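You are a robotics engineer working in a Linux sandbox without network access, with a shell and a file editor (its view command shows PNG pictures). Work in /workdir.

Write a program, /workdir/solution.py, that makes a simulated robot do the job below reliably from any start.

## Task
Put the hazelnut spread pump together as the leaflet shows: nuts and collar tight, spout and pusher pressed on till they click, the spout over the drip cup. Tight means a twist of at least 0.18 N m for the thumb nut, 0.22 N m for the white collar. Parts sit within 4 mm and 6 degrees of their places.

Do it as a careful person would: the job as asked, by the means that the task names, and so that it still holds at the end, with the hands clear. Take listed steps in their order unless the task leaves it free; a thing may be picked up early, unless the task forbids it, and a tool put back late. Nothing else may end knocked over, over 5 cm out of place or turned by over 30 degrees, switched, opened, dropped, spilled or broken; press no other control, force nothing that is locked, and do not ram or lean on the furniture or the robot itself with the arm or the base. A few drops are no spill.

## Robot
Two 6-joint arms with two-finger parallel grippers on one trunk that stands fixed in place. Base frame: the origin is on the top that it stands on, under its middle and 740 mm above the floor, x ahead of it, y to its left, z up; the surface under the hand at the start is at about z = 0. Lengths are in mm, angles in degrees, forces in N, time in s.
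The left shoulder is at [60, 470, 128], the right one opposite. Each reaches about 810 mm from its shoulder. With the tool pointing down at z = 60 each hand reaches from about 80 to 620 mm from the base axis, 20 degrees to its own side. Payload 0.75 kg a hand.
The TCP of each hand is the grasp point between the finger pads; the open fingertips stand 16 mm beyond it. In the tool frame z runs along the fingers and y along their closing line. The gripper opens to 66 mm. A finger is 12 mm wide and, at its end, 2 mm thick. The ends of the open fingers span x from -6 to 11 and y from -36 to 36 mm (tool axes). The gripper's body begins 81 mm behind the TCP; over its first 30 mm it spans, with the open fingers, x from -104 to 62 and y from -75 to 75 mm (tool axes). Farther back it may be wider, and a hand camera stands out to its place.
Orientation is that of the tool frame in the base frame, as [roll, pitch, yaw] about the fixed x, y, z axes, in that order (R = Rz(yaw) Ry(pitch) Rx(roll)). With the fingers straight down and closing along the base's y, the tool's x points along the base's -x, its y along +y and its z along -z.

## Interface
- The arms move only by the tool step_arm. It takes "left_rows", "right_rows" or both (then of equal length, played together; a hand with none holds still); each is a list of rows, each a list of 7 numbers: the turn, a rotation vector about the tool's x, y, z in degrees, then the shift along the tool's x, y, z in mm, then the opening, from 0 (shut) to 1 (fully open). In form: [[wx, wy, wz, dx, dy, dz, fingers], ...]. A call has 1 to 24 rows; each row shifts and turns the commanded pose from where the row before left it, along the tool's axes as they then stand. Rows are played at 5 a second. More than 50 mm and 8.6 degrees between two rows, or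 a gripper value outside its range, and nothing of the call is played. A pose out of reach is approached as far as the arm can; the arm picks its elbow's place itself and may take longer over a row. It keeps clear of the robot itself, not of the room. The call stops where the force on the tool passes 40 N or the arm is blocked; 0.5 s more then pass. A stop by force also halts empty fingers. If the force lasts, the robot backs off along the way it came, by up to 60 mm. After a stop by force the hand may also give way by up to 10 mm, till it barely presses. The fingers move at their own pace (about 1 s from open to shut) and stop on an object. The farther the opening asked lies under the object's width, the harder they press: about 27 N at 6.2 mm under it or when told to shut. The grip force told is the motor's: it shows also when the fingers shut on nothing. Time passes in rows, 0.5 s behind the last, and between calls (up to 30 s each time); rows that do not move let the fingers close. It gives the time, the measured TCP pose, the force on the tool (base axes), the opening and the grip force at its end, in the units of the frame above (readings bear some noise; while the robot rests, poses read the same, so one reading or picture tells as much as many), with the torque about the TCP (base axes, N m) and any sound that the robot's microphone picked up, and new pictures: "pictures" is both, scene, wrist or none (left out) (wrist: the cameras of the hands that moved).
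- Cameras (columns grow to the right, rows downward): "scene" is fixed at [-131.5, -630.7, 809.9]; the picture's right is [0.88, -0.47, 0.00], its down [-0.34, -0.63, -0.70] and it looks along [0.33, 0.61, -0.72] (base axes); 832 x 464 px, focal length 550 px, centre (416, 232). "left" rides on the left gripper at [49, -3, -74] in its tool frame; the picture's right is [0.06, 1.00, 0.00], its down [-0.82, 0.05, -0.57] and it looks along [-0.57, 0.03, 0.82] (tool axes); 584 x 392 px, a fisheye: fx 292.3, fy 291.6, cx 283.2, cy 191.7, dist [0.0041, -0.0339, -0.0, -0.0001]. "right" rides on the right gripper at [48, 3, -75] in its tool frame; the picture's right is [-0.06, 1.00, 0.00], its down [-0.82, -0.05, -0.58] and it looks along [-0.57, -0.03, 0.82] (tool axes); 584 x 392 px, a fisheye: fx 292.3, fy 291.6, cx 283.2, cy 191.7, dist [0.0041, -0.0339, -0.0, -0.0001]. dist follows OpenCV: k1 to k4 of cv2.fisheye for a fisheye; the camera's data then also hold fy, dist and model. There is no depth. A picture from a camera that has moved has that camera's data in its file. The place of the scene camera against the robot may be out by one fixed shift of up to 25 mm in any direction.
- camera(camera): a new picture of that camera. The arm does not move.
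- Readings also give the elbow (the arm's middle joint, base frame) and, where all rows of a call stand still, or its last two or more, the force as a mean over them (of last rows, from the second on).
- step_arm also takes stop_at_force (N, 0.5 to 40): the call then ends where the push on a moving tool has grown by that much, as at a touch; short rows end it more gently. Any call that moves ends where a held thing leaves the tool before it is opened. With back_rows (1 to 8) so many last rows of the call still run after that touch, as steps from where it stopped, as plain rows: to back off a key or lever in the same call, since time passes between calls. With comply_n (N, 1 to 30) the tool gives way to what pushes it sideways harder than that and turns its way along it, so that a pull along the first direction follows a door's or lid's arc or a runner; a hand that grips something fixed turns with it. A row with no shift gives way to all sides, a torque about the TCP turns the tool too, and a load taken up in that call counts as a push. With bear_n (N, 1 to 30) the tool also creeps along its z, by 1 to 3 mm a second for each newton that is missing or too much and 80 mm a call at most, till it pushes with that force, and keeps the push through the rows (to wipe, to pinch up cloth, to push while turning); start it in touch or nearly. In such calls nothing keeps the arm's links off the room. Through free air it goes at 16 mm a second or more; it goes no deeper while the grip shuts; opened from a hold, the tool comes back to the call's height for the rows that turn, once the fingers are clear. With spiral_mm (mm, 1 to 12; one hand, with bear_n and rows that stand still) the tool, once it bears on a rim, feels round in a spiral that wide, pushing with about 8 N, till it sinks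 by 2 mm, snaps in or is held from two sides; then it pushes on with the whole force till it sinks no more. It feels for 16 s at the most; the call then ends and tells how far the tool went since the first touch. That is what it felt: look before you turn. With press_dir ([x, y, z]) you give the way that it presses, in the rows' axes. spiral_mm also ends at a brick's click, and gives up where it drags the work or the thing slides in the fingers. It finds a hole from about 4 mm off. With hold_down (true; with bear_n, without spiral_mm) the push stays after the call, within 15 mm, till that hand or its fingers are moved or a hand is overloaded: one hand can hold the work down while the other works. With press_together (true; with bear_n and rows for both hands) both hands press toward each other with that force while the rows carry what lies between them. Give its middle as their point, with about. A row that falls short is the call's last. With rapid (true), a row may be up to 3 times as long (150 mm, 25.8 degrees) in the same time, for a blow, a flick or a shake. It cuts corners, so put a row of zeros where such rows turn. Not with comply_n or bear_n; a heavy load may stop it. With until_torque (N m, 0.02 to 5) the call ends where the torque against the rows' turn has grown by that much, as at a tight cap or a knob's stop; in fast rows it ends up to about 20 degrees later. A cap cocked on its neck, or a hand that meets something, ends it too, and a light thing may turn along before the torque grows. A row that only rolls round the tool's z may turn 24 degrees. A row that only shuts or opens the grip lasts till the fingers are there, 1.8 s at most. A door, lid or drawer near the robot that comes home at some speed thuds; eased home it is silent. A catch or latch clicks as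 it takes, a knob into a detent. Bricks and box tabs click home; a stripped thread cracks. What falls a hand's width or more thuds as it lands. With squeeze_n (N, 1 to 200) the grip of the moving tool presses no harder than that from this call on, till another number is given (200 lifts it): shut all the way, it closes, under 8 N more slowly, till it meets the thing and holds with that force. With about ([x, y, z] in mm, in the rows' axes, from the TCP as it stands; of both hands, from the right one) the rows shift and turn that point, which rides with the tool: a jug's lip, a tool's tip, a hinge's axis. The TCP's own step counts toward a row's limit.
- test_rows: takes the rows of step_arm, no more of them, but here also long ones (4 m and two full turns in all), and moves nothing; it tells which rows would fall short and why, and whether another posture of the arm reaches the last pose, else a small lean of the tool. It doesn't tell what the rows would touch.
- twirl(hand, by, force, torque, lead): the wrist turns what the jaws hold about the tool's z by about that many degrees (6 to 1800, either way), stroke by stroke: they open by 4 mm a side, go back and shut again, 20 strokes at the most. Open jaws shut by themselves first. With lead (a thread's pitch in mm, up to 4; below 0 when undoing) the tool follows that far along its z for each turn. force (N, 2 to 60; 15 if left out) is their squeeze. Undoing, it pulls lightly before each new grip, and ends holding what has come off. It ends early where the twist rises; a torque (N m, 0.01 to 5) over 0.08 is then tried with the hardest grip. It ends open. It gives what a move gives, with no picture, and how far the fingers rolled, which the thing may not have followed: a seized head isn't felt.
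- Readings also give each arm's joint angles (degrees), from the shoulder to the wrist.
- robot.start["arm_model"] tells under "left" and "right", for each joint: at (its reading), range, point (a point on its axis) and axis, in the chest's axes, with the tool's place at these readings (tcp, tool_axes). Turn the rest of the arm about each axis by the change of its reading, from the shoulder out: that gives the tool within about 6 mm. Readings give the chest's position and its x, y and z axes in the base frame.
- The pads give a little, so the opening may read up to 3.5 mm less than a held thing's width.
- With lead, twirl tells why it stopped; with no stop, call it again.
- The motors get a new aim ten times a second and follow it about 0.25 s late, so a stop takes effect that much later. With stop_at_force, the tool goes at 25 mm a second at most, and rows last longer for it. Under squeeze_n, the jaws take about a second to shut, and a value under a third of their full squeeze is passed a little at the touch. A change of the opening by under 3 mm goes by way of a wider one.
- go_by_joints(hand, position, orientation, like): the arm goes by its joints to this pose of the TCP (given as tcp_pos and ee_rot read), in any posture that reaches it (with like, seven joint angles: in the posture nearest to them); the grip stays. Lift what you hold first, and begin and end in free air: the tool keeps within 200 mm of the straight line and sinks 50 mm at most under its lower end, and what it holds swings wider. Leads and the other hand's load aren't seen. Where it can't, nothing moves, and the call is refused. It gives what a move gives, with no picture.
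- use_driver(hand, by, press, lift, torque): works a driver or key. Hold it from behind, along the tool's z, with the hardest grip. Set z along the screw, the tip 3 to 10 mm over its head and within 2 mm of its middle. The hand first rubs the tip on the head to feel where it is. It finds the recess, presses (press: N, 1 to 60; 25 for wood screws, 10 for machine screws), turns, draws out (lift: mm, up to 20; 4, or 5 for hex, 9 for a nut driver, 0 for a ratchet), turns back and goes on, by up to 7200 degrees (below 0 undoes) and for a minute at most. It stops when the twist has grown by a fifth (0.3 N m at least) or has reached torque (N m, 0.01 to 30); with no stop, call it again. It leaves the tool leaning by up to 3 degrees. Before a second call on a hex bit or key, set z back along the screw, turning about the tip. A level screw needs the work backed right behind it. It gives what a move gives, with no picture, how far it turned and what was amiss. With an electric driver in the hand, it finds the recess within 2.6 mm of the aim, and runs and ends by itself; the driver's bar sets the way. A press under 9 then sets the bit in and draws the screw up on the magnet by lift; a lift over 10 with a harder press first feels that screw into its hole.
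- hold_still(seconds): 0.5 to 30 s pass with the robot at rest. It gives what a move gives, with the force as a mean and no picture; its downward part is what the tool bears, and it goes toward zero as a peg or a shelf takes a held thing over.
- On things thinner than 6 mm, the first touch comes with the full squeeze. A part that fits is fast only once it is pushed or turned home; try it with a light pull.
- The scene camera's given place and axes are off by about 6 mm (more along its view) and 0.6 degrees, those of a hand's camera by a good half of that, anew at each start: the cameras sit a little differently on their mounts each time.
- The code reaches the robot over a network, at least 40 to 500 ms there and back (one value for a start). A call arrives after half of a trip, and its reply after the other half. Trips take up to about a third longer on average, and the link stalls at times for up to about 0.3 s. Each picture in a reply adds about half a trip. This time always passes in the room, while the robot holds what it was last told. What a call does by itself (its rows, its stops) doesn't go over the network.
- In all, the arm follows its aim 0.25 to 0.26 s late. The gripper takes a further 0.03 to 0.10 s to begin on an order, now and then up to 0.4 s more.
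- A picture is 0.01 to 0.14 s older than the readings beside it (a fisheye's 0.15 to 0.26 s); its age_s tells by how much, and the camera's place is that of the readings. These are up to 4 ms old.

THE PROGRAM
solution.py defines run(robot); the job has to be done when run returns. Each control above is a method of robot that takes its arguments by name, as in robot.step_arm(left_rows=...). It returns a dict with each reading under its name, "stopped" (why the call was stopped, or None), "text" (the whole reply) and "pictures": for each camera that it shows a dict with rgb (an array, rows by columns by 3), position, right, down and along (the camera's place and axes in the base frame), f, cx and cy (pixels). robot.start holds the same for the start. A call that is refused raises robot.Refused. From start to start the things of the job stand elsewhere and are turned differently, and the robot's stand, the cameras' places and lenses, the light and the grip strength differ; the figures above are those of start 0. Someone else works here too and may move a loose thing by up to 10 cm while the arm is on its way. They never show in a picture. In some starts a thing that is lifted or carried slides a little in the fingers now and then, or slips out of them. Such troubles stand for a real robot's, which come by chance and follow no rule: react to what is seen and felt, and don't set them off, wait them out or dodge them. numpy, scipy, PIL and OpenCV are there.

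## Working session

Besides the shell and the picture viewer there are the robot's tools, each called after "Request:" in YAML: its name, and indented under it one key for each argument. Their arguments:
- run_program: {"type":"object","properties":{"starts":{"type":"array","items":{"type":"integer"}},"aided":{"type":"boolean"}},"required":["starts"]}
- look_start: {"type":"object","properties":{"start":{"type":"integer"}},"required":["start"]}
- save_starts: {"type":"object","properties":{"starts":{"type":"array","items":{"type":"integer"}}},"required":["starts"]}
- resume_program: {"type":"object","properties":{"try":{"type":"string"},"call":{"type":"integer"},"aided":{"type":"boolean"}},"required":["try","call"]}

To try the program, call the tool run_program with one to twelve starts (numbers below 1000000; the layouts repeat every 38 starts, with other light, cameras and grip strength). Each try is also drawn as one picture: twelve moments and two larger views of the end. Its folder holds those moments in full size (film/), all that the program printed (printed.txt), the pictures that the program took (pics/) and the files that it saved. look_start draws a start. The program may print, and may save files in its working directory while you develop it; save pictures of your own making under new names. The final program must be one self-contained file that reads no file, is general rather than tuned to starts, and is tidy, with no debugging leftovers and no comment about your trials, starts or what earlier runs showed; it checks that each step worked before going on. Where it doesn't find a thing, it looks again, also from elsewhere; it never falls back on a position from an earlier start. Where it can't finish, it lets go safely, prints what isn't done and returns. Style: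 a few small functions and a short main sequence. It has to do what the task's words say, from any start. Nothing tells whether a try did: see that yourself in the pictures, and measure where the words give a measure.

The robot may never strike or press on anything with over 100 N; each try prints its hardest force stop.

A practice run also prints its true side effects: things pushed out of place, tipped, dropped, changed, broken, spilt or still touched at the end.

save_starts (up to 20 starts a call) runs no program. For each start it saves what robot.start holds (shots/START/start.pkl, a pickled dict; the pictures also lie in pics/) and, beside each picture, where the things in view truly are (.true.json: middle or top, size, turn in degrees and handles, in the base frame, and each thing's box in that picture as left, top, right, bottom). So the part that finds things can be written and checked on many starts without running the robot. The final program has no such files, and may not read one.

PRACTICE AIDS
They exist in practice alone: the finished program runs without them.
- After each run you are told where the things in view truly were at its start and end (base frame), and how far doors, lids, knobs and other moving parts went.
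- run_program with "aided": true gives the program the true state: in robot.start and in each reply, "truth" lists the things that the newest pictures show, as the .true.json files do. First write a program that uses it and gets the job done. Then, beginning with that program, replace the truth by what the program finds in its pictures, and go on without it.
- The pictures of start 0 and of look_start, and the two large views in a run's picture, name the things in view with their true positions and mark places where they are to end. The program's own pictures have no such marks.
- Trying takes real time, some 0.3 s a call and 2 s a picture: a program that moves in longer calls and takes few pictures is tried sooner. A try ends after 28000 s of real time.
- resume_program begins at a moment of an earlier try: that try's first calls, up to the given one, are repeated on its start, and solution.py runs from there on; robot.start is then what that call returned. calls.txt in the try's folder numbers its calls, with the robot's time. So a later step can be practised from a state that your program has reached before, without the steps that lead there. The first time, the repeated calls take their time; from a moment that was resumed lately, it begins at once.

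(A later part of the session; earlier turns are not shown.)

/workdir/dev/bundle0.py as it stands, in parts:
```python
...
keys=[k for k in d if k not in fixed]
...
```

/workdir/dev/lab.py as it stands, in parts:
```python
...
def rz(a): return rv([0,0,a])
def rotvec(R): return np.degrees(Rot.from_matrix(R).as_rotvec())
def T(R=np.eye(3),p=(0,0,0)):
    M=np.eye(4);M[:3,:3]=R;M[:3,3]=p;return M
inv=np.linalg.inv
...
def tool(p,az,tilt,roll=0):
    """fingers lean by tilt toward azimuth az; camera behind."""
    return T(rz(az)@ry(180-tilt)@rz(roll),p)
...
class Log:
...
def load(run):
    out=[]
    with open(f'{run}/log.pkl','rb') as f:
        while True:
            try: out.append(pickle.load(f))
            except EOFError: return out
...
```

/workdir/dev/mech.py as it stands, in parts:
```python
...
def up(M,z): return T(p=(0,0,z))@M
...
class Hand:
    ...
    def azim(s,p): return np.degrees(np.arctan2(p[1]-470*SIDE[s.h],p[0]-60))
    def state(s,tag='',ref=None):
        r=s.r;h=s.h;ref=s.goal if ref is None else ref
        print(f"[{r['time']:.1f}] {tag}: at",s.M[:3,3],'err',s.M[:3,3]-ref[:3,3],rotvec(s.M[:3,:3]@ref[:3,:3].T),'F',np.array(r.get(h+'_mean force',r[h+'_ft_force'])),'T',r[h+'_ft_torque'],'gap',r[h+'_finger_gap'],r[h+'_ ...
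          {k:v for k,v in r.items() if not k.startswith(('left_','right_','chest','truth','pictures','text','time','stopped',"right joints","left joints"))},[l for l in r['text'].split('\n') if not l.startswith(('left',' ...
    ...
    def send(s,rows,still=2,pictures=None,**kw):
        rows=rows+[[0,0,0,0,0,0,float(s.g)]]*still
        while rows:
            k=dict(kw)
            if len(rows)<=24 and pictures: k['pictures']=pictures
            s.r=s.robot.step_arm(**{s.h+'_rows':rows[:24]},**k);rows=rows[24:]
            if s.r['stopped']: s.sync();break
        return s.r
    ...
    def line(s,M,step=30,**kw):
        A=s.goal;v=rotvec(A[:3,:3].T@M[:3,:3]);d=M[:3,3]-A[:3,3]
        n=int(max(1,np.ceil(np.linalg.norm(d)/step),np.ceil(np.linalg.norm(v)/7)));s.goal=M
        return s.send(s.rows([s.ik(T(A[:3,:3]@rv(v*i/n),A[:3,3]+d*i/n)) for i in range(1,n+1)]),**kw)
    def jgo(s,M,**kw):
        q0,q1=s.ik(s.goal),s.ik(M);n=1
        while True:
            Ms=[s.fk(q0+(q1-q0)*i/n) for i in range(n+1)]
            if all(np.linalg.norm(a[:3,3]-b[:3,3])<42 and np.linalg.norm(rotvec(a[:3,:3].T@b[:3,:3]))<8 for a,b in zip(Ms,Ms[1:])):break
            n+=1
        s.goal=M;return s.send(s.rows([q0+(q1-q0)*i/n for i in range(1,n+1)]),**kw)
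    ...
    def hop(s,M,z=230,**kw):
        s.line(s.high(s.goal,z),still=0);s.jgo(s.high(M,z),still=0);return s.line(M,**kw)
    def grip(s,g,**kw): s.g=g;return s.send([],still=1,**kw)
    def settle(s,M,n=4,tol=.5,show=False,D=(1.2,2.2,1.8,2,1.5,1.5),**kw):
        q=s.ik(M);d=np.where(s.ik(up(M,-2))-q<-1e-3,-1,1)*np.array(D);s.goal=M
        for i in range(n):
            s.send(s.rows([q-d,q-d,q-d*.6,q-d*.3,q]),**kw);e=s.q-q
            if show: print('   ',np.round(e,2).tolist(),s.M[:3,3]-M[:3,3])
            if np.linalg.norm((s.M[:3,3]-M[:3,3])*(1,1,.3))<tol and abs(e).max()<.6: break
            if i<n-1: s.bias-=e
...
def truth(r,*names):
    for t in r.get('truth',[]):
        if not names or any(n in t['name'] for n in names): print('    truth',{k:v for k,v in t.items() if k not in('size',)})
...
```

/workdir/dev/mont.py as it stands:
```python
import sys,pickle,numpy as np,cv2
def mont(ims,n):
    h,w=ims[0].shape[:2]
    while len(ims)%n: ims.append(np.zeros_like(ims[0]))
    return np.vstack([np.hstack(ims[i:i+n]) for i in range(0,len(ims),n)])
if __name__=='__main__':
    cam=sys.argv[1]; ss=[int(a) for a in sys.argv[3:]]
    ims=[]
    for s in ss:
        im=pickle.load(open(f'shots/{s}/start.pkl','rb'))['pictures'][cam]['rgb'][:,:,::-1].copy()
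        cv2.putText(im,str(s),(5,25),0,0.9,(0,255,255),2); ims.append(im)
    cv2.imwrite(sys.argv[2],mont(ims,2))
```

Request:
run_program:
  starts: [0]
  aided: true

```text
start 0: the program ran to its end; ended at 128 s after 88 calls; force stops 0; side effects: none; picture: runs/007_start0/film.png
truly, at the start (base frame, mm): pump housing middle [352.0, 30.0, 64.0], turned -84.0 degrees; yellow liner middle [389.0, 216.0, 47.0], turned 101.0 degrees; pump cover middle [110.0, 141.0, 12.0], turned 17.0 degrees; white barrel middle [154.0, 4.0, 61.0], turned -124.0 degrees; valve ball middle [326.0, -314.0, 35.0], turned -96.0 degrees; return spring middle [254.0, -417.0, 35.0], turned 163.0 degrees; blue piston middle [153.0, -173.0, 46.0], turned 83.0 degrees; red portion ring middle [-21.0, -202.0, 8.0], turned -115.0 degrees; drip cup middle [341.0, 355.0, 9.0], turned 121.0 degrees; thumb nut middle [211.0, 311.0, 8.0], turned -92.0 degrees; thumb nut middle [125.0, 263.0, 8.0], turned -43.0 degrees; white collar middle [159.0, -344.0, 14.0], turned 118.0 degrees; steel spout middle [531.0, -95.0, 18.0], turned 166.0 degrees; brown pusher middle [165.0, -243.0, 11.0], turned -156.0 degrees; draining block middle [336.0, -221.0, 14.0], turned -96.0 degrees; pump leaflet middle [589.0, 315.0, 133.0], turned -90.0 degrees
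truly, at the end (base frame, mm): pump housing middle [352.0, 30.0, 64.0], turned -84.0 degrees; yellow liner middle [389.0, 216.0, 47.0], turned 101.0 degrees; pump cover middle [110.0, 141.0, 12.0], turned 17.0 degrees; white barrel middle [154.0, 4.0, 61.0], turned -124.0 degrees; valve ball middle [326.0, -314.0, 35.0], turned -96.0 degrees; return spring middle [254.0, -417.0, 35.0], turned 163.0 degrees; blue piston middle [153.0, -173.0, 46.0], turned 83.0 degrees; red portion ring middle [-21.0, -202.0, 8.0], turned -115.0 degrees; drip cup middle [341.0, 355.0, 9.0], turned 121.0 degrees; thumb nut middle [211.0, 311.0, 8.0], turned -92.0 degrees; thumb nut middle [125.0, 263.0, 8.0], turned -43.0 degrees; white collar middle [159.0, -344.0, 14.0], turned 118.0 degrees; steel spout middle [531.0, -95.0, 18.0], turned 166.0 degrees; brown pusher middle [165.0, -243.0, 11.0], turned -156.0 degrees; draining block middle [336.0, -221.0, 14.0], turned -96.0 degrees; pump leaflet middle [589.0, 315.0, 133.0], turned -90.0 degrees
] gap 66.0 0.1 None {} []
[101.9] down: at [321.3  98.5 150.8] err [ 1.3 -1.5  0.8] [ 0.1 -0.1  0.1] F [ 2.3 -1.8  4.1] T [0.22, 0.09, 0.02] gap 66.0 0.0 None {} []
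[103.3] down: at [321.4  98.8 140.6] err [ 1.4 -1.2  0.6] [ 0.1 -0.1  0. ] F [ 1.5 -2.1  3.8] T [0.23, 0.14, -0.04] gap 66.0 0.1 None {} []
creep
    [0.05, 0.8, -0.26, -0.23, 0.4, 0.09] [ 0.4  0.2 -5. ]
    [0.03, -0.12, 0.34, 0.12, -0.47, 0.07] [-0.4 -0.5 -0.8]
    [0.02, -0.14, 0.33, 0.12, -0.44, 0.06] [-0.4 -0.4 -0.6]
    [0.02, -0.17, 0.33, 0.12, -0.4, 0.07] [-0.5 -0.3 -0.3]
    [0.07, -0.2, -0.27, -0.1, 0.5, -0.21] [-0.6  0.5  3. ]
    [0.05, -0.16, -0.37, -0.08, 0.25, -0.22] [ 0.2 -0.4  3.2]
    [0.03, -0.18, -0.34, -0.17, 0.16, 0.07] [ 0.7 -0.3  3.3]
    [-0.01, -0.22, -0.14, 0.13, 0.01, 0.02] [-0.1 -0.5  2.5]
    [-0.02, -0.16, -0.02, 0.12, -0.07, 0.01] [-0.1 -0.3  1.4]
[117.5] down: at [320.  100.1 156.3] err [0.  0.1 1.3] [-0.4 -0.1  0.1] F [ 2.6 -4.8  3. ] T [0.15, 0.13, -0.01] gap 66.0 0.0 None {} []
[118.6] down: at [319.4 100.8 151.8] err [-0.6  0.8  1.8] [-0.3 -0.1  0. ] F [ 3.5 -5.3  3.9] T [0.16, 0.15, 0.0] gap 66.0 0.1 None {} []
[120.0] down: at [320.7  99.8 146.5] err [ 0.7 -0.2  6.5] [-0.6 -0.5  0.1] F [ 1.1 -0.9  3.4] T [0.05, 0.13, -0.01] gap 66.0 0.1 None {} []
[125.5] still: at [252.5 300.1 200.4] err [2.5 0.1 0.4] [-0.2  0.  -0. ] F [ 4.  -4.8  3.7] T [0.21, 0.16, 0.02] gap 66.0 0.1 None {} []
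[126.8] bear: at [252.8 300.1 196.4] err [ 2.8  0.1 -3.6] [-0.3 -0.1 -0. ] F [ 4.2 -4.3  3.9] T [0.2, 0.14, 0.0] gap 66.0 0.0 None {} []
time: 126.8
left_tcp_pos: [256.4, 306.5, 197.2]
left_ee_rot: [178.2, -1.9, 136.9]
left_ft_force: [4.6, -3.3, 3.8]
left_mean force: [4.15, -4.26, 3.94]
left_ft_torque: [0.2, 0.14, 0.0]
left_finger_gap: 66.0
left_gripper_force: 0.0
left_joint angles: [41.3, -18.1, 0.0, 114.8, -1.9, 85.1, -1.7]
left_elbow: [30.3, 492.6, 432.3]
right_tcp_pos: [301.2, -401.1, 300.2]
right_ee_rot: [-178.6, 1.8, -163.3]
right_ft_force: [0.1, -1.0, -0.5]
right_mean force: [0.25, 0.12, -0.01]
right_ft_torque: [0.0, 0.02, -0.01]
right_finger_gap: 66.0
right_gripper_force: 0.1
right_joint angles: [17.1, -20.1, 0.0, 96.7, -1.5, 101.7, 0.1]
right_elbow: [14.5, -483.0, 428.1]
left joints allow a turn about the tool's z of: [170.0, -170.0]
chest position: [-0.1, 0.1, 128.1]
chest axes: [[1.0, 0.0, 0.0], [0.0, 1.0, 0.0], [0.0, 0.0, 1.0]]
[128.2] still: at [252.8 300.1 196.1] err [ 2.8  0.1 -3.9] [-0.3 -0.1 -0. ] F [ 3.5 -3.8  3.5] T [0.17, 0.14, -0.04] gap 66.0 0.1 None {} []
```

```bash
cd /workdir; head -72 runs/007_start0/printed.txt | cut -c1-150
```

```text
[6.8] hop: at [390.8  29.7 204.7] err [ 1.8 -0.3  4.7] [-0.2 -0.1  0.3] F [ 2.7 -2.7  3.8] T [0.16, 0.11, 0.07] gap 66.0 0.1 None {} []
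settle
    [-0.05, 1.51, -0.45, -0.39, 0.25, 0.18] [  2.8  -0.7 -12. ]
    [0.05, 0.36, -0.1, 0.2, 0.16, -0.05] [-0.8 -0.8 -3. ]
    [-0.15, -0.22, 0.07, 0.07, -0.02, 0.19] [0.7 1.1 1.7]
    [0.05, -0.01, -0.22, -0.1, 0.33, -0.26] [-0.4  0.3  1.2]
    [0.08, -0.07, 0.2, 0.12, -0.1, 0.31] [-1.2 -0.4 -0.5]
    [-0.14, 0.04, -0.26, -0.21, -0.08, -0.11] [2.3 0.4 1.4]
    [-0.15, -0.0, -0.16, 0.46, 0.08, -0.48] [ 0.  -0.2  0.9]
[21.8] down: at [388.7  29.2 196.9] err [-0.3 -0.8  1.9] [-0.3  0.1 -0.4] F [  8.8 -11.4   4.9] T [0.2, 0.14, -0.03] gap 66.0 0.1 None {} []
[23.0] down: at [388.9  29.3 191.4] err [-0.1 -0.7  1.4] [-0.2  0.2 -0.5] F [  9.  -11.3   4.3] T [0.16, 0.11, 0.02] gap 66.0 0.0 None {} []
[24.4] down: at [388.6  29.  183.1] err [-0.4 -1.   3.1] [-0.3  0.1 -0.4] F [  8.3 -10.6   3.8] T [0.22, 0.13, 0.01] gap 66.0 0.0 None {} []
creep
    [-0.11, 0.52, 0.05, -0.04, -0.25, 0.16] [ 1.7 -0.3 -5.1]
    [-0.12, 0.47, 0.14, 0.05, -0.29, -0.15] [ 1.4 -0.3 -5.1]
    [-0.05, 0.47, 0.11, 0.02, 0.03, -0.1] [ 0.4  0.2 -5.3]
    [0.16, 0.31, 0.02, 0.05, 0.29, 0.09] [-1.8 -0.6 -3.5]
    [0.17, 0.41, -0.54, 0.07, 0.55, 0.09] [-1.3 -1.4 -1.2]
    [0.15, -0.25, -0.02, 0.02, -0.4, 0.13] [-0.6 -1.8  3.1]
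    [-0.04, -0.36, 0.29, 0.08, -0.51, -0.07] [ 0.3 -0.2  2.3]
    [-0.02, -0.32, 0.14, -0.17, 0.38, -0.03] [-0.6  2.1  1.7]
    [-0.03, -0.36, 0.15, -0.17, 0.31, -0.03] [-0.5  2.1  2.2]
[38.6] down: at [390.   30.5 200.7] err [1.  0.5 5.7] [-0.4 -0.5 -0. ] F [ 5.7 -7.9  4.5] T [0.23, 0.13, 0.02] gap 66.0 0.0 None {} []
[39.8] down: at [389.9  30.5 195.5] err [0.9 0.5 5.5] [-0.3 -0.4 -0. ] F [ 6.5 -8.8  4.5] T [0.22, 0.11, -0.01] gap 66.0 0.0 None {} []
[41.1] down: at [389.7  30.9 185.8] err [0.7 0.9 5.8] [-0.1 -0.3 -0.1] F [ 7.  -9.2  4. ] T [0.18, 0.12, -0.01] gap 66.0 0.1 None {} []
[46.5] hop: at [213.6 311.5 110.2] err [ 2.6  0.5 10.2] [-1.7 -1.8  0.4] F [1.2 0.2 4.6] T [0.17, 0.17, 0.0] gap 66.0 0.0 None {} []
settle
    [-0.14, -2.28, 0.09, -0.13, -0.4, -0.08] [ 2.  -0.6  8.6]
    [0.26, -0.01, 0.1, -0.21, 0.03, 0.35] [-0.7  0.3 -0.5]
    [0.02, 0.22, -0.29, 0.12, 0.01, 0.07] [ 0.8 -1.4  0.5]
    [-0.47, -0.14, 0.32, -0.03, -0.06, -0.46] [ 0.3  2.5 -0.9]
    [0.31, -0.43, 0.23, -0.08, -0.07, 0.25] [-1.3 -0.1  0.6]
    [-0.35, 0.14, -0.11, 0.19, 0.1, -0.53] [ 0.7  0.4 -0. ]
    [0.17, 0.08, -0.13, 0.01, -0.02, 0.17] [ 0.  -1.   0.3]
[61.4] down: at [210.7 309.4  95.9] err [-0.3 -1.6  0.9] [-0.1 -0.1  0. ] F [ 0.8 -0.7  5. ] T [0.17, 0.12, -0.05] gap 66.0 0.1 None {} []
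[62.6] down: at [209.9 309.9  91.1] err [-1.1 -1.1  1.1] [-0.  -0.   0.1] F [ 1.2 -0.1  4.7] T [0.21, 0.15, 0.0] gap 66.0 0.1 None {} []
[63.9] down: at [210.4 309.5  80.6] err [-0.6 -1.5  0.6] [-0.1 -0.1  0.2] F [1.4 0.1 4.6] T [0.2, 0.17, -0.05] gap 66.0 0.0 None {} []
creep
    [0.08, 0.07, -0.18, -0.11, 0.03, -0.07] [ 0.6 -0.6  0.6]
    [0.12, 0.1, 0.09, -0.12, -0.08, -0.03] [-0.3  0.2 -0.8]
    [0.05, 0.08, 0.21, 0.1, -0.16, 0.01] [-0.9  0.2 -1.3]
    [-0.09, 0.05, 0.26, 0.2, -0.17, -0.17] [-0.8  0.5 -1.4]
    [-0.27, 0.07, 0.23, -0.13, 0.02, -0.02] [ 0.   2.1 -1.4]
    [-0.3, -0.0, 0.27, -0.02, -0.04, 0.01] [-0.1  1.9 -1.2]
    [0.05, -0.02, 0.32, -0.01, -0.17, -0.03] [-1.   0.8 -1.4]
    [0.13, -0.04, 0.29, -0.01, -0.13, 0.03] [-1.2  0.6 -1.2]
    [0.14, -0.01, -0.01, -0.01, 0.14, -0.06] [-0.7 -0.1  0.1]
[78.1] down: at [212.  309.2 100.2] err [ 1.  -1.8  5.2] [-0.4 -0.5 -0.3] F [ 1.  -2.   1.9] T [0.14, 0.18, 0.03] gap 66.0 0.0 None {} []
[79.2] down: at [213.1 308.   98. ] err [ 2.1 -3.   8. ] [-0.9 -0.9 -0.2] F [-0.1 -1.4  4.5] T [0.17, 0.2, 0.02] gap 66.0 0.1 None {} []
[80.6] down: at [213.3 308.9  87.6] err [ 2.3 -2.1  7.6] [-0.9 -1.  -0.2] F [-0.4 -1.4  4.8] T [0.12, 0.18, 0.06] gap 66.0 0.0 None {} []
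[85.8] hop: at [322.2  98.7 163.4] err [ 2.2 -1.3  3.4] [ 0.1 -0.2  0. ] F [ 4.4 -5.2  3.6] T [0.22, 0.16, -0.01] gap 66.0 0.0 None {} []
settle
    [0.02, -0.78, -0.93, -0.25, 0.94, 0.03] [ 0.5  0.5 11.1]
    [-0.02, 0.09, 0.09, -0.09, -0.24, 0.03] [ 0.7 -0.1 -1.2]
    [0.01, 0.19, 0.06, 0.02, -0.31, 0.16] [ 0.4 -0.8 -1.8]
    [0.05, 0.36, -1.02, -0.01, 0.79, -0.34] [ 0.6 -1.4  2.4]
    [-0.0, -0.26, 0.36, 0.21, -0.05, 0.12] [-1.4  0.7  0.2]
    [0.16, -0.56, 1.02, -0.18, -0.62, 0.23] [-1.8  1.4 -0.9]
    [-0.08, 0.25, -0.77, -0.09, 0.46, -0.06] [ 1.7 -0.7  2. ]
[100.8] down: at [321.9  98.7 156.3] err [ 1.9 -1.3  1.3] [ 0.1 -0.1 -0.1] F [ 1.4 -1.8  4.3] T [0.23, 0.09, -0.02] gap 66.0 0.1 None {} []
[101.9] down: at [321.3  98.5 150.8] err [ 1.3 -1.5  0.8] [ 0.1 -0.1  0.1] F [ 2.3 -1.8  4.1] T [0.22, 0.09, 0.02] gap 66.0 0.0 None {} []
[103.3] down: at [321.4  98.8 140.6] err [ 1.4 -1.2  0.6] [ 0.1 -0.1  0. ] F [ 1.5 -2.1  3.8] T [0.23, 0.14, -0.04] gap 66.0 0.1 None {} []
creep
    [0.05, 0.8, -0.26, -0.23, 0.4, 0.09] [ 0.4  0.2 -5. ]
    [0.03, -0.12, 0.34, 0.12, -0.47, 0.07] [-0.4 -0.5 -0.8]
    [0.02, -0.14, 0.33, 0.12, -0.44, 0.06] [-0.4 -0.4 -0.6]
    [0.02, -0.17, 0.33, 0.12, -0.4, 0.07] [-0.5 -0.3 -0.3]
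    [0.07, -0.2, -0.27, -0.1, 0.5, -0.21] [-0.6  0.5  3. ]
    [0.05, -0.16, -0.37, -0.08, 0.25, -0.22] [ 0.2 -0.4  3.2]
    [0.03, -0.18, -0.34, -0.17, 0.16, 0.07] [ 0.7 -0.3  3.3]
    [-0.01, -0.22, -0.14, 0.13, 0.01, 0.02] [-0.1 -0.5  2.5]
    [-0.02, -0.16, -0.02, 0.12, -0.07, 0.01] [-0.1 -0.3  1.4]
```

```bash
cd /workdir/dev; export OMP_NUM_THREADS=1; sed -n 41,70p bundle0.py | cut -c1-240; python3 - <<'E'
from vis0 import *
F=pickle.load(open('../runs/005_start0/fit2.pkl','rb'));print(F[0].keys())
E
```

```text
    for k,v in TH.items(): e=x[nk+3*v[0]:][:3];v[1]=v[1]@T(rz(e[2]),(e[0],e[1],0))
    for fi,f in enumerate(F): e=x[nk+nt+6*fi:][:6];f['C']=f['C']@T(rv(e[:3]),e[3:])
    t=np.sum(tot,0);print(sig,np.sqrt(t[0]/t[1]),t[1])
print({k:round(float(v),2) for k,v in d.items()})
for k,(j,M,M0) in TH.items(): E=inv(M0)@M;print(k[0],E[:2,3],rotvec(E[:3,:3])[2].round(2),end='; ')
json.dump(d,open('dim.json','w'))
for f in F:
    f['frames']=[TH[(t['name'],tuple(t['centre']))][1] for t in f['things']];del f['G']
pickle.dump(F,open(sys.argv[1]+'/fit2.pkl','wb'))
dict_keys(['i', 'h', 'p', 'r', 'C', 'things', 'mask', 'frames'])
```

```bash
cd /workdir; cat >> dev/mech.py <<'E'
TH={}
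for f in pickle.load(open('/workdir/runs/005_start0/fit2.pkl','rb')):
    for t,M in zip(f['things'],f['frames']): TH.setdefault(t['name'].split()[-1],{})[tuple(t['centre'])]=M
TH={k:list(v.values()) for k,v in TH.items()}
HOUS=TH['housing'][0]
def now(r,name,k=0):
    t=[t for t in r['truth'] if name in t['name']][k];M=T(rz(t['yaw']),(*t['centre'][:2],0))
    if name=='spout': M=M@T(p=(0,48,0))
    for A in TH[name]:
        if np.linalg.norm(A[:2,3]-M[:2,3])<3: return A
    print('moved',name,M[:2,3]);return M
E
python3 -c "
import sys; sys.path.insert(0,'dev')
from mech import *
for k,v in TH.items(): print(k,[(M[:2,3],round(rotvec(M[:3,:3])[2],2)) for M in v])"
cat > solution.py <<'E'
import sys; sys.path.insert(0,'/workdir/dev')
from mech import *
def pick(A,name,G,g0=1,k=0,**kw):
    A.g=g0
    A.hop(up(TH[name][k]@G,60),pictures='both');P=now(A.r,name,k) if name!='nut' else TH[name][k]
    A.line(up(P@G,25));A.settle(up(P@G,25),n=3,tol=1);A.line(P@G,step=10);A.state('at '+name)
    A.grip(0,**kw);A.send([],pictures='wrist');A.state('gripped');G=inv(P)@A.M
    A.line(up(A.goal,60),pictures='both');A.state('lifted');truth(A.r,name)
    return G
def run(robot):
    robot=Log(robot)
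    L,R=Hand(robot,'left'),Hand(robot,'right')
    R.jgo(tool((330,-200,200),75,15))
    G=pick(L,'cup',tool((34,0,20),-90,0),.5)
    P=HOUS@T(rz(180),(0,-104,4))
    L.hop(up(P@G,25));L.settle(up(P@G,15),tol=1,pictures=None);L.send([],pictures='both');L.state('hover');truth(L.r,'cup')
    for z in (8,4,0,-4): L.line(up(P@G,z),step=4,pictures='both' if z==-4 else None);L.state(f'z{z}')
    truth(L.r,'cup');L.grip(.25);L.line(up(L.goal,100),pictures='both');truth(L.r,'cup');print('want',P[:3,3])
    az=L.azim(HOUS[:2,3]);P=TH['liner'][0]
    G=pick(L,'liner',inv(P)@T(rz(az),P[:3,3])@tool((0,47.8,85),0,10),.5)
    P=T(P[:3,:3],(*HOUS[:2,3],3))
    L.hop(up(P@G,105),z=240);L.settle(up(P@G,92),tol=1);L.send([],pictures='both');L.state('hover');truth(L.r,'liner')
    for z in (80,70,50,30,10,4,0,-4): L.line(up(P@G,z),step=8,pictures='both' if z in(70,-4) else None);L.state(f'z{z}')
    truth(L.r,'liner');L.grip(.25);L.line(up(L.goal,70),pictures='both');truth(L.r,'liner');print('want',P[:3,3])
    P=HOUS@T(rz(180),(0,0,105));G=inv(P)@tool((*P[:2,3],105+24.5),az,10)
    G=pick(L,'cover',G)
    L.hop(up(P@G,50),z=220);L.settle(up(P@G,30),tol=.6,n=6);L.send([],pictures='both');L.state('hover');truth(L.r,'cover');robot.camera(camera='right')
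    for z in (24,20,16,10,4,0,-4): L.line(up(P@G,z),step=4,pictures='both' if z in(16,-4) else None);L.state(f'z{z}')
    truth(L.r,'cover');L.grip(1);L.line(up(L.goal,70),pictures='both');truth(L.r,'cover','hous');print('want',P[:3,3])
E
```

```text
housing [(array([389. ,  33.9]), np.float64(-84.29))]
liner [(array([389.5, 216.3]), np.float64(101.0))]
cover [(array([110. , 140.7]), np.float64(17.18))]
barrel [(array([153.9,   3.9]), np.float64(-124.0))]
ball [(array([ 325.9, -314. ]), np.float64(-96.0))]
spring [(array([ 254., -417.]), np.float64(163.0))]
piston [(array([ 153.1, -172.8]), np.float64(83.0))]
ring [(array([ -20.9, -201.8]), np.float64(-115.0))]
cup [(array([341.1, 355.1]), np.float64(121.0)), (array([372., 398.]), np.float64(129.0))]
nut [(array([210.9, 311.1]), np.float64(-92.0)), (array([124.7, 262.9]), np.float64(-43.0))]
collar [(array([ 158.9, -344.1]), np.float64(118.0))]
spout [(array([ 519.2, -142.6]), np.float64(165.6))]
pusher [(array([ 165.1, -243.1]), np.float64(-156.0))]
block [(array([ 335.7, -221.2]), np.float64(-95.8))]
```

Request:
run_program:
  starts: [0]
  aided: true

```text
start 0: the program ran to its end; ended at 134 s after 84 calls; force stops 0; side effects: none; picture: runs/008_start0/film.png
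truly, at the start (base frame, mm): pump housing middle [352.0, 30.0, 64.0], turned -84.0 degrees; yellow liner middle [389.0, 216.0, 47.0], turned 101.0 degrees; pump cover middle [110.0, 141.0, 12.0], turned 17.0 degrees; white barrel middle [154.0, 4.0, 61.0], turned -124.0 degrees; valve ball middle [326.0, -314.0, 35.0], turned -96.0 degrees; return spring middle [254.0, -417.0, 35.0], turned 163.0 degrees; blue piston middle [153.0, -173.0, 46.0], turned 83.0 degrees; red portion ring middle [-21.0, -202.0, 8.0], turned -115.0 degrees; drip cup middle [341.0, 355.0, 9.0], turned 121.0 degrees; thumb nut middle [211.0, 311.0, 8.0], turned -92.0 degrees; thumb nut middle [125.0, 263.0, 8.0], turned -43.0 degrees; white collar middle [159.0, -344.0, 14.0], turned 118.0 degrees; steel spout middle [531.0, -95.0, 18.0], turned 166.0 degrees; brown pusher middle [165.0, -243.0, 11.0], turned -156.0 degrees; draining block middle [336.0, -221.0, 14.0], turned -96.0 degrees; pump leaflet middle [589.0, 315.0, 133.0], turned -90.0 degrees
truly, at the end (base frame, mm): pump housing middle [352.0, 31.0, 64.0], turned -85.0 degrees; yellow liner middle [388.0, 36.0, 60.0], turned 123.0 degrees; pump cover middle [388.0, 35.0, 119.0], turned 95.0 degrees; white barrel middle [154.0, 4.0, 61.0], turned -124.0 degrees; valve ball middle [326.0, -314.0, 35.0], turned -96.0 degrees; return spring middle [254.0, -417.0, 35.0], turned 163.0 degrees; blue piston middle [153.0, -173.0, 46.0], turned 83.0 degrees; red portion ring middle [-21.0, -202.0, 8.0], turned -115.0 degrees; drip cup middle [285.0, 23.0, 16.0], turned 95.0 degrees; thumb nut middle [211.0, 311.0, 8.0], turned -92.0 degrees; thumb nut middle [125.0, 263.0, 8.0], turned -43.0 degrees; white collar middle [159.0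, -344.0, 14.0], turned 118.0 degrees; steel spout middle [531.0, -95.0, 18.0], turned 166.0 degrees; brown pusher middle [165.0, -243.0, 11.0], turned -156.0 degrees; draining block middle [336.0, -221.0, 14.0], turned -96.0 degrees; pump leaflet middle [589.0, 315.0, 133.0], turned -90.0 degrees
[ 1.   9.1 29.1] T [-0.47, 0.85, -0.49] gap 7.4 26.3 None {} []
    truth {'name': 'yellow liner', 'centre': [390.0, 38.0, 124.0], 'yaw': 97.0, 'tilt': 15, 'foot_top_z': [62.0, 186.0]}
    truth {'name': 'yellow liner', 'centre': [392.0, 38.0, 115.0], 'yaw': 115.0, 'tilt': 8, 'foot_top_z': [61.0, 170.0]}
want [389.   33.9   3. ]
[99.4] at cover: at [109.4 138.9  22.8] err [-0.6 -1.9 -1.7] [-0.   0.1 -0.1] F [ 0.7 -2.4  5. ] T [0.39, 0.14, -0.1] gap 65.5 0.1 None {} []
[102.2] gripped: at [109.  138.6  22.8] err [-1.1 -2.2 -1.7] [-0.2  0.3  0.1] F [-1.1 -1.5  7.2] T [-0.05, -0.26, 0.12] gap 43.8 26.9 None {} []
[103.6] lifted: at [108.9 141.3  67.7] err [ -1.1   0.5 -16.8] [ 1.9  0.8 -0. ] F [-0.2  0.5 -7.2] T [-0.24, -0.02, 0.03] gap 43.8 26.9 None {} []
    truth {'name': 'pump cover', 'centre': [109.0, 144.0, 57.0], 'yaw': 17.0, 'tilt': 2, 'foot_top_z': [43.0, 71.0]}
[122.5] hover: at [390.7  32.2 161.1] err [-0.2 -0.3  3.3] [-0.4 -0.2 -0.1] F [ 7.4 -9.4  1.9] T [0.21, 0.1, 0.04] gap 43.8 26.8 None {} []
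    truth {'name': 'pump cover', 'centre': [389.0, 34.0, 151.0], 'yaw': 95.0, 'tilt': 2, 'foot_top_z': [135.0, 168.0]}
[124.0] z24: at [390.9  31.9 155.6] err [-0.  -0.5  3.8] [-0.4 -0.2 -0.2] F [  8.6 -10.8   2.5] T [0.21, 0.1, 0.01] gap 43.8 26.8 None {} []
[125.1] z20: at [390.8  31.2 154. ] err [-0.1 -1.2  6.1] [-0.6 -0.3 -0.2] F [ 8.1 -9.9  2.9] T [0.22, 0.12, 0.0] gap 43.8 27.6 None {} []
[126.3] z16: at [391.3  31.  150.7] err [ 0.4 -1.5  6.8] [-0.7 -0.4 -0.1] F [  8.8 -11.7   5. ] T [0.43, 0.16, 0.04] gap 43.8 26.2 None {} []
[127.8] z10: at [391.3  30.7 148.9] err [ 0.4 -1.8 11.1] [-1.  -0.7 -0.2] F [  8.4 -10.8   8.3] T [0.45, 0.24, 0.05] gap 43.8 26.9 None {} []
[129.1] z4: at [391.3  30.7 149. ] err [ 0.3 -1.8 17.2] [-1.4 -1.1 -0.2] F [ 7.2 -9.5 11.2] T [0.44, 0.24, 0.02] gap 43.8 27.1 None {} []
[130.3] z0: at [391.3  30.8 149.1] err [ 0.3 -1.6 21.2] [-1.9 -1.3 -0.2] F [ 5.7 -7.8 13.7] T [0.49, 0.28, 0.04] gap 43.8 26.2 None {} []
[131.5] z-4: at [391.2  31.  149.1] err [ 0.2 -1.5 25.3] [-2.1 -1.6 -0.2] F [ 6.7 -7.8 14.8] T [0.5, 0.29, 0.06] gap 43.8 27.4 None {} []
    truth {'name': 'pump cover', 'centre': [390.0, 32.0, 139.0], 'yaw': 95.0, 'tilt': 0, 'foot_top_z': [127.0, 151.0]}
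    truth {'name': 'pump housing', 'centre': [352.0, 31.0, 64.0], 'yaw': -85.0, 'tilt': 0, 'foot_top_z': [0.0, 127.0]}
    truth {'name': 'pump cover', 'centre': [388.0, 35.0, 119.0], 'yaw': 95.0, 'tilt': 0, 'foot_top_z': [107.0, 131.0]}
want [389.   33.9 105. ]
```

```bash
cd /workdir; head -36 runs/008_start0/printed.txt | cut -c1-175; cat > dev/sheet.py <<'E'
import sys; sys.path.insert(0,'/workdir/dev')
from lab import *
from mont import mont
def pics(run):
    return [(i,c,p,r) for i,(n,kw,r) in enumerate(load(run)) for c,p in r.get('pictures',{}).items()]
if __name__=='__main__':
    P=[p for p in pics(sys.argv[1]) if p[1]!='scene'];ims=[]
    ks=eval('list(np.r_['+sys.argv[2]+'])')
    for k in ks:
        if k>=len(P): break
        i,c,p,r=P[k];im=p['rgb'][::-1,::-1,::-1][40:,92:492].copy();cv2.putText(im,f'{k} {c[0]} t{r["time"]:.0f}',(5,20),0,0.6,(0,255,255),2);ims.append(im)
    cv2.imwrite('/tmp/a.png',mont(ims,4));print(len(P))
E
python3 dev/sheet.py runs/008_start0 3,4,5,6,7,9,10,11,12,13,14,17,18,19,20,22
```

```text
[15.4] at cup: at [323.6 383.1  21.1] err [ 0.  -1.1  1.1] [-0.1  0.2  0.2] F [ 1.8 -0.2  4.4] T [0.13, 0.21, -0.01] gap 32.9 0.0 None {} []
[17.5] gripped: at [323.1 383.   20.3] err [-0.5 -1.2  0.3] [-0.3  0.   0.2] F [ 2.4 -1.1  5.6] T [-0.1, 0.04, -0.01] gap 2.0 26.9 None {} []
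[18.9] lifted: at [319.2 384.8  70.3] err [-4.4  0.6 -9.7] [0.6 1.9 0.1] F [-0.5 -0.5 -5.9] T [-0.08, -0.23, -0.02] gap 2.0 26.6 None {} []
    truth {'name': 'drip cup', 'centre': [336.0, 358.0, 56.0], 'yaw': 121.0, 'tilt': 5, 'foot_top_z': [44.0, 69.0]}
[34.6] hover: at [280.2  56.5  38.4] err [-1.   0.1 -0.9] [ 0.1 -0.2 -0.2] F [ 1.4 -1.8  3. ] T [0.21, 0.08, 0.03] gap 2.0 26.7 None {} []
    truth {'name': 'drip cup', 'centre': [284.0, 24.0, 26.0], 'yaw': 96.0, 'tilt': 3, 'foot_top_z': [15.0, 37.0]}
[36.0] z8: at [280.4  55.3  33.6] err [-0.8 -1.2  1.3] [-0.1 -0.2 -0.2] F [ 1.9 -2.2  3.6] T [0.25, 0.08, 0.02] gap 2.0 27.1 None {} []
[37.2] z4: at [280.3  55.2  29.8] err [-1.  -1.3  1.5] [-0.2 -0.2 -0.2] F [ 1.9 -2.7  4. ] T [0.13, 0.11, 0.04] gap 2.0 27.0 None {} []
[38.4] z0: at [280.7  54.7  27.9] err [-0.5 -1.8  3.6] [-0.4 -0.3 -0.2] F [ 1.5 -1.7  6.1] T [0.07, 0.1, -0.01] gap 2.0 27.1 None {} []
[39.5] z-4: at [280.6  54.6  26.6] err [-0.6 -1.9  6.3] [-0.6 -0.4 -0.2] F [ 2.  -2.4 13. ] T [0.0, 0.29, -0.02] gap 2.1 26.6 None {} []
    truth {'name': 'drip cup', 'centre': [285.0, 22.0, 16.0], 'yaw': 95.0, 'tilt': 0, 'foot_top_z': [7.0, 25.0]}
    truth {'name': 'drip cup', 'centre': [285.0, 23.0, 16.0], 'yaw': 95.0, 'tilt': 0, 'foot_top_z': [7.0, 25.0]}
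want [285.6  23.6   4. ]
[54.5] at liner: at [426.1 244.2  85.9] err [-1.5 -0.8  0.9] [ 0.2  0.1 -0.3] F [ 2.3 -0.3  3.9] T [0.18, 0.21, -0.01] gap 32.9 0.0 None {} []
[56.6] gripped: at [426.1 242.9  85.4] err [-1.5 -2.1  0.4] [-0.1  0.  -0.6] F [ 4.6 -2.  10.2] T [0.21, 0.36, -0.01] gap 2.2 27.0 None {} []
[58.0] lifted: at [422.5 246.2 124. ] err [ -5.1   1.2 -21. ] [ 1.   2.2 -0.8] F [-0.4 -0.5 -6.5] T [-0.15, -0.21, 0.01] gap 2.3 27.6 None {} []
    truth {'name': 'yellow liner', 'centre': [383.0, 220.0, 87.0], 'yaw': 100.0, 'tilt': 3, 'foot_top_z': [37.0, 136.0]}
[71.3] hover: at [426.3  59.1 182.3] err [ 0.6 -1.5  1.9] [-0.2 -0.1 -0.1] F [ 12.9 -13.9   4.1] T [0.18, 0.05, 0.05] gap 2.3 27.2 None {} []
    truth {'name': 'yellow liner', 'centre': [388.0, 32.0, 144.0], 'yaw': 100.0, 'tilt': 1, 'foot_top_z': [97.0, 191.0]}
[72.7] z80: at [426.5  58.6 169.5] err [ 0.8 -2.   1.1] [-0.2 -0.1 -0.1] F [ 13.7 -14.2   3.7] T [0.27, 0.08, 0.04] gap 2.3 26.8 None {} []
[74.1] z70: at [426.5  59.1 166.9] err [ 0.8 -1.5  8.6] [-0.6 -0.5 -0.1] F [ 11.7 -11.2   7. ] T [0.16, 0.25, -0.06] gap 2.2 26.8 None {} []
[75.7] z50: at [428.1  62.3 163. ] err [ 2.5  1.7 24.6] [-1.6 -1.6  0.1] F [ 7.2 -3.1 13.4] T [0.06, 0.38, -0.14] gap 2.5 27.3 None {} []
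[77.3] z30: at [428.9  63.4 159.6] err [ 3.3  2.8 41.2] [-2.4 -2.9  0. ] F [ 0.6  5.6 19.9] T [-0.06, 0.29, -0.21] gap 3.3 26.8 None {} []
[78.8] z10: at [431.1  63.  150.5] err [ 5.4  2.4 52.1] [-3.3 -3.8 -0.2] F [ 2.   7.  26.4] T [-0.24, 0.81, -0.42] gap 4.7 26.8 None {} []
[80.0] z4: at [432.   62.6 147.1] err [ 6.4  2.  54.7] [-3.6 -4.  -0.1] F [ 1.2  7.9 27.5] T [-0.27, 0.78, -0.47] gap 5.6 27.7 None {} []
[81.2] z0: at [432.9  62.9 143.6] err [ 7.2  2.3 55.2] [-3.8 -4.1 -0.3] F [ 0.8  8.4 28.4] T [-0.32, 0.82, -0.48] gap 6.1 27.4 None {} []
[82.3] z-4: at [433.7  63.3 140.6] err [ 8.   2.7 56.3] [-3.9 -4.1 -0.3] F [ 1.   9.1 29.1] T [-0.47, 0.85, -0.49] gap 7.4 26.3 None {} []
    truth {'name': 'yellow liner', 'centre': [390.0, 38.0, 124.0], 'yaw': 97.0, 'tilt': 15, 'foot_top_z': [62.0, 186.0]}
    truth {'name': 'yellow liner', 'centre': [392.0, 38.0, 115.0], 'yaw': 115.0, 'tilt': 8, 'foot_top_z': [61.0, 170.0]}
want [389.   33.9   3. ]
[99.4] at cover: at [109.4 138.9  22.8] err [-0.6 -1.9 -1.7] [-0.   0.1 -0.1] F [ 0.7 -2.4  5. ] T [0.39, 0.14, -0.1] gap 65.5 0.1 None {} []
[102.2] gripped: at [109.  138.6  22.8] err [-1.1 -2.2 -1.7] [-0.2  0.3  0.1] F [-1.1 -1.5  7.2] T [-0.05, -0.26, 0.12] gap 43.8 26.9 None {} []
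[103.6] lifted: at [108.9 141.3  67.7] err [ -1.1   0.5 -16.8] [ 1.9  0.8 -0. ] F [-0.2  0.5 -7.2] T [-0.24, -0.02, 0.03] gap 43.8 26.9 None {} []
    truth {'name': 'pump cover', 'centre': [109.0, 144.0, 57.0], 'yaw': 17.0, 'tilt': 2, 'foot_top_z': [43.0, 71.0]}
[122.5] hover: at [390.7  32.2 161.1] err [-0.2 -0.3  3.3] [-0.4 -0.2 -0.1] F [ 7.4 -9.4  1.9] T [0.21, 0.1, 0.04] gap 43.8 26.8 None {} []
    truth {'name': 'pump cover', 'centre': [389.0, 34.0, 151.0], 'yaw': 95.0, 'tilt': 2, 'foot_top_z': [135.0, 168.0]}Traceback (most recent call last):
  File "/workdir/dev/sheet.py", line 11, in <module>
    i,c,p,r=P[k];im=p['rgb'][::-1,::-1,::-1][40:,92:492].copy();cv2.putText(im,f'{k} {c[0]} t{r["time"]:.0f}',(5,20),0,0.6,(0,255,255),2);ims.append(im)
                                                                                              ~^^^^^^^^
KeyError: 'time'
```

View /tmp/a.png

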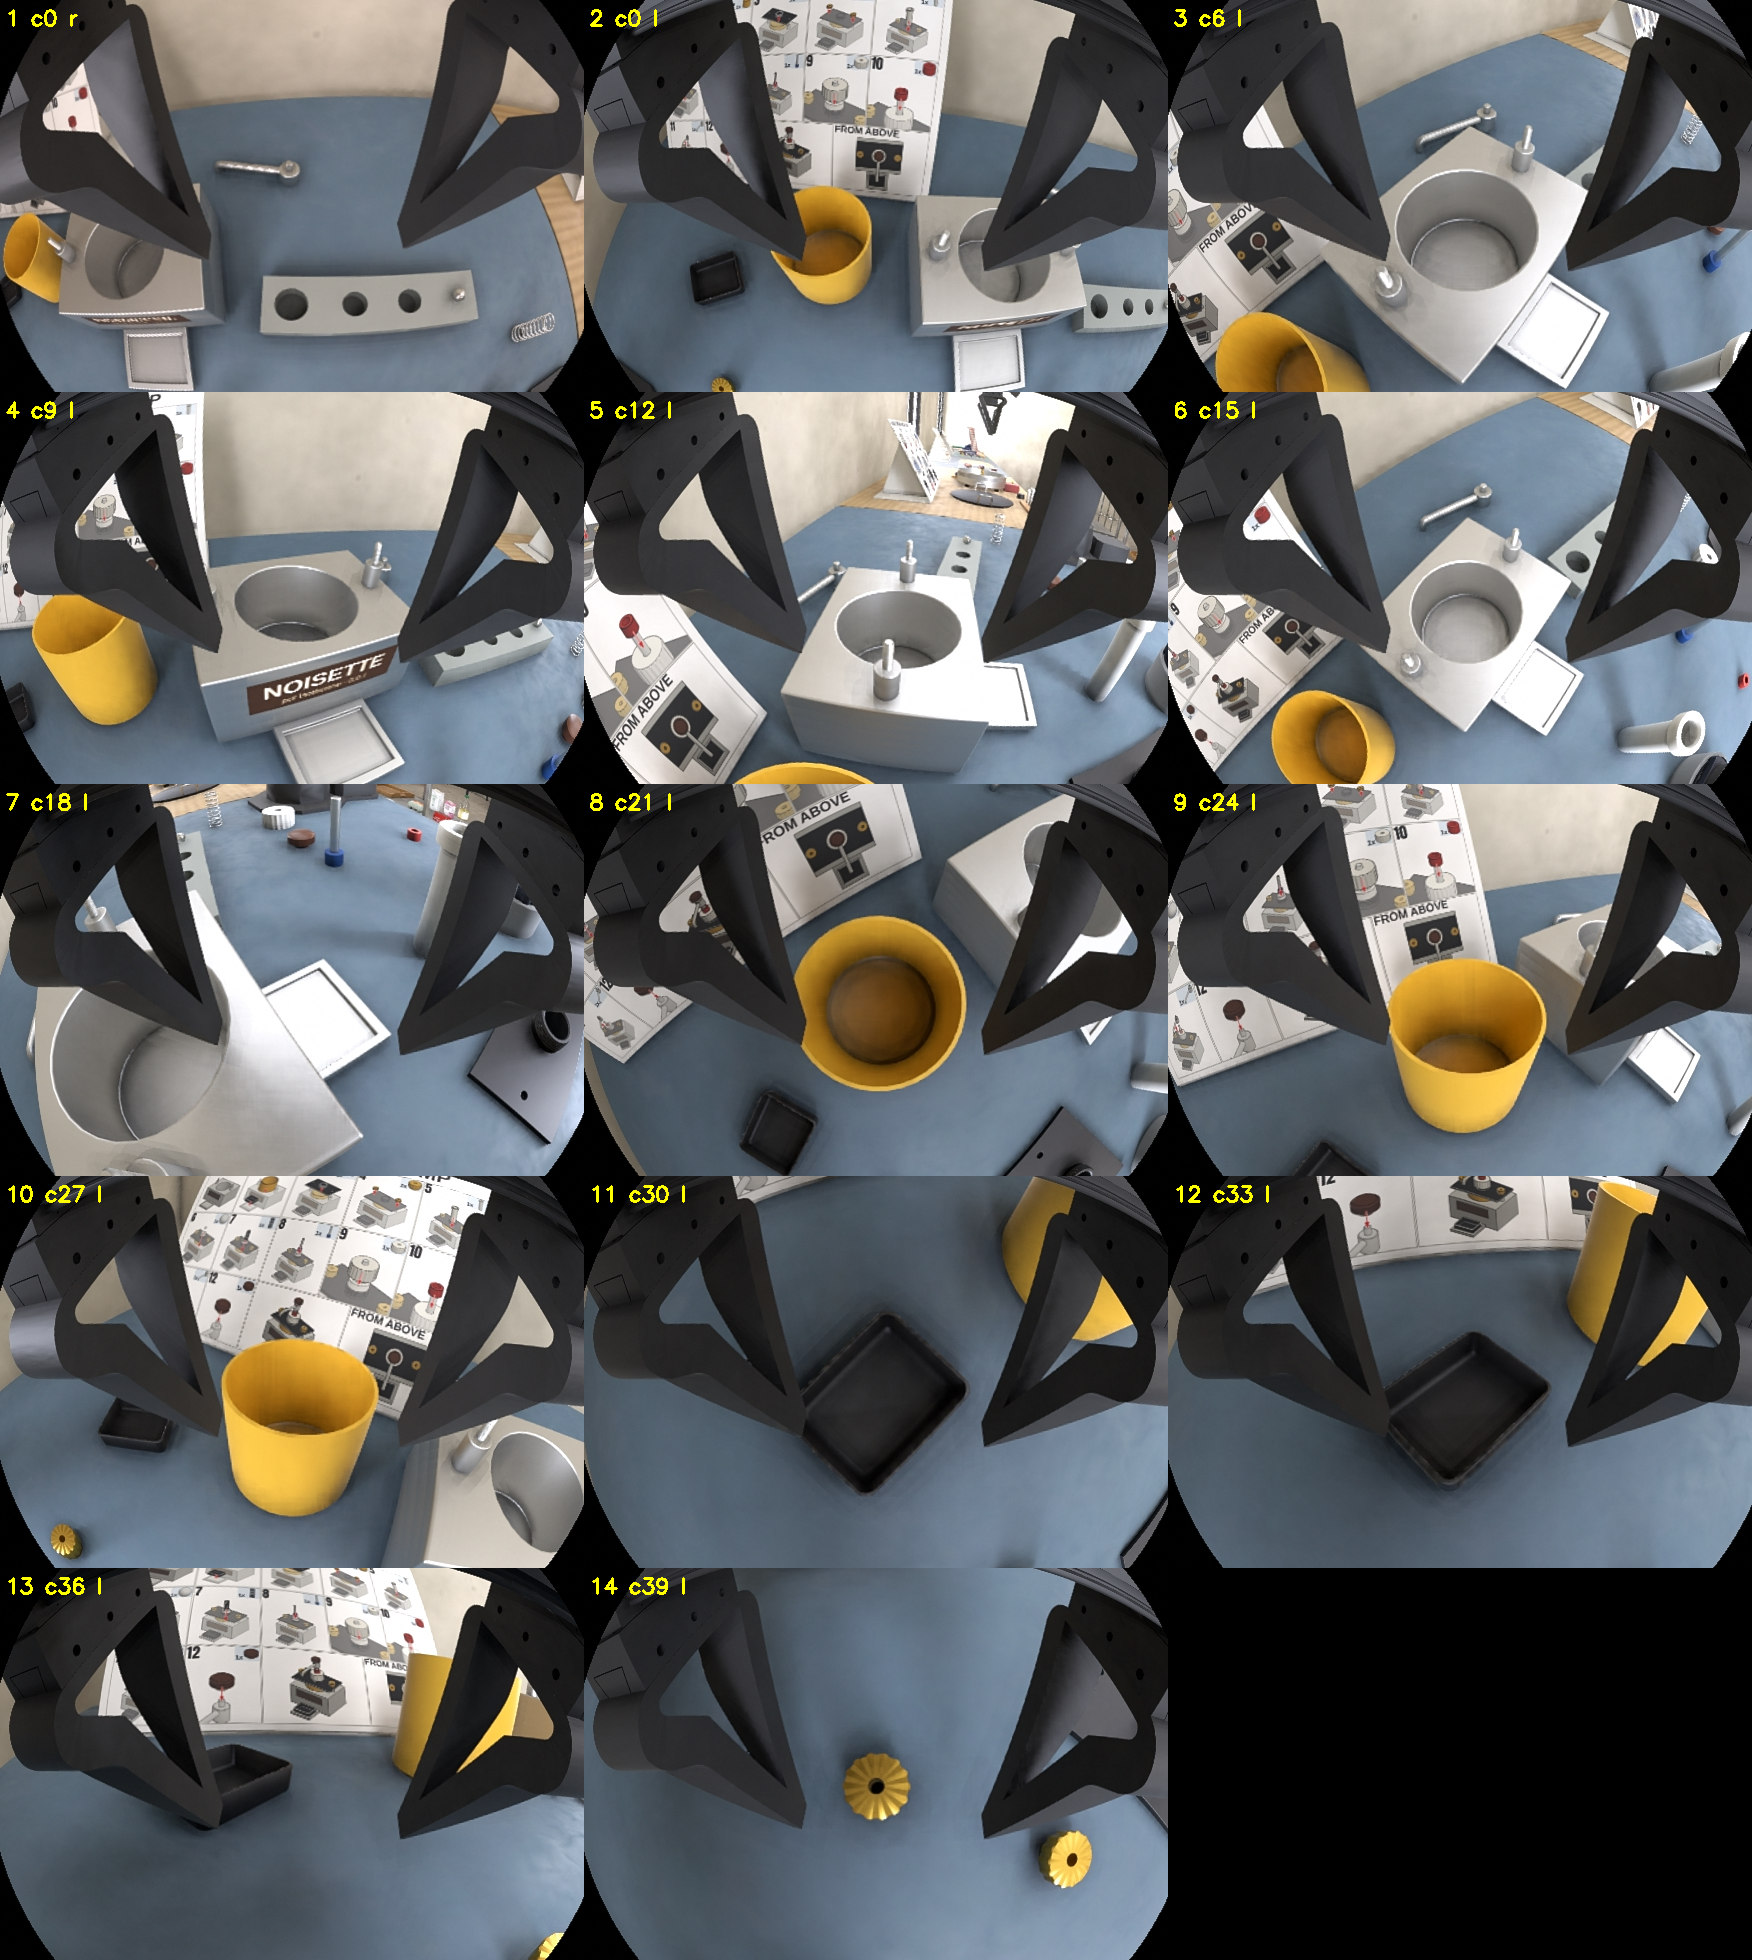

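```bash
cd /workdir; rm /tmp/a.png; sed -i 's/r\["time"\]/r.get("time",0)/' dev/sheet.py; python3 dev/sheet.py runs/008_start0 4,6,8,9,14,16,18,19,24,25,27,28,29,30,32,34
```

```text
23
```

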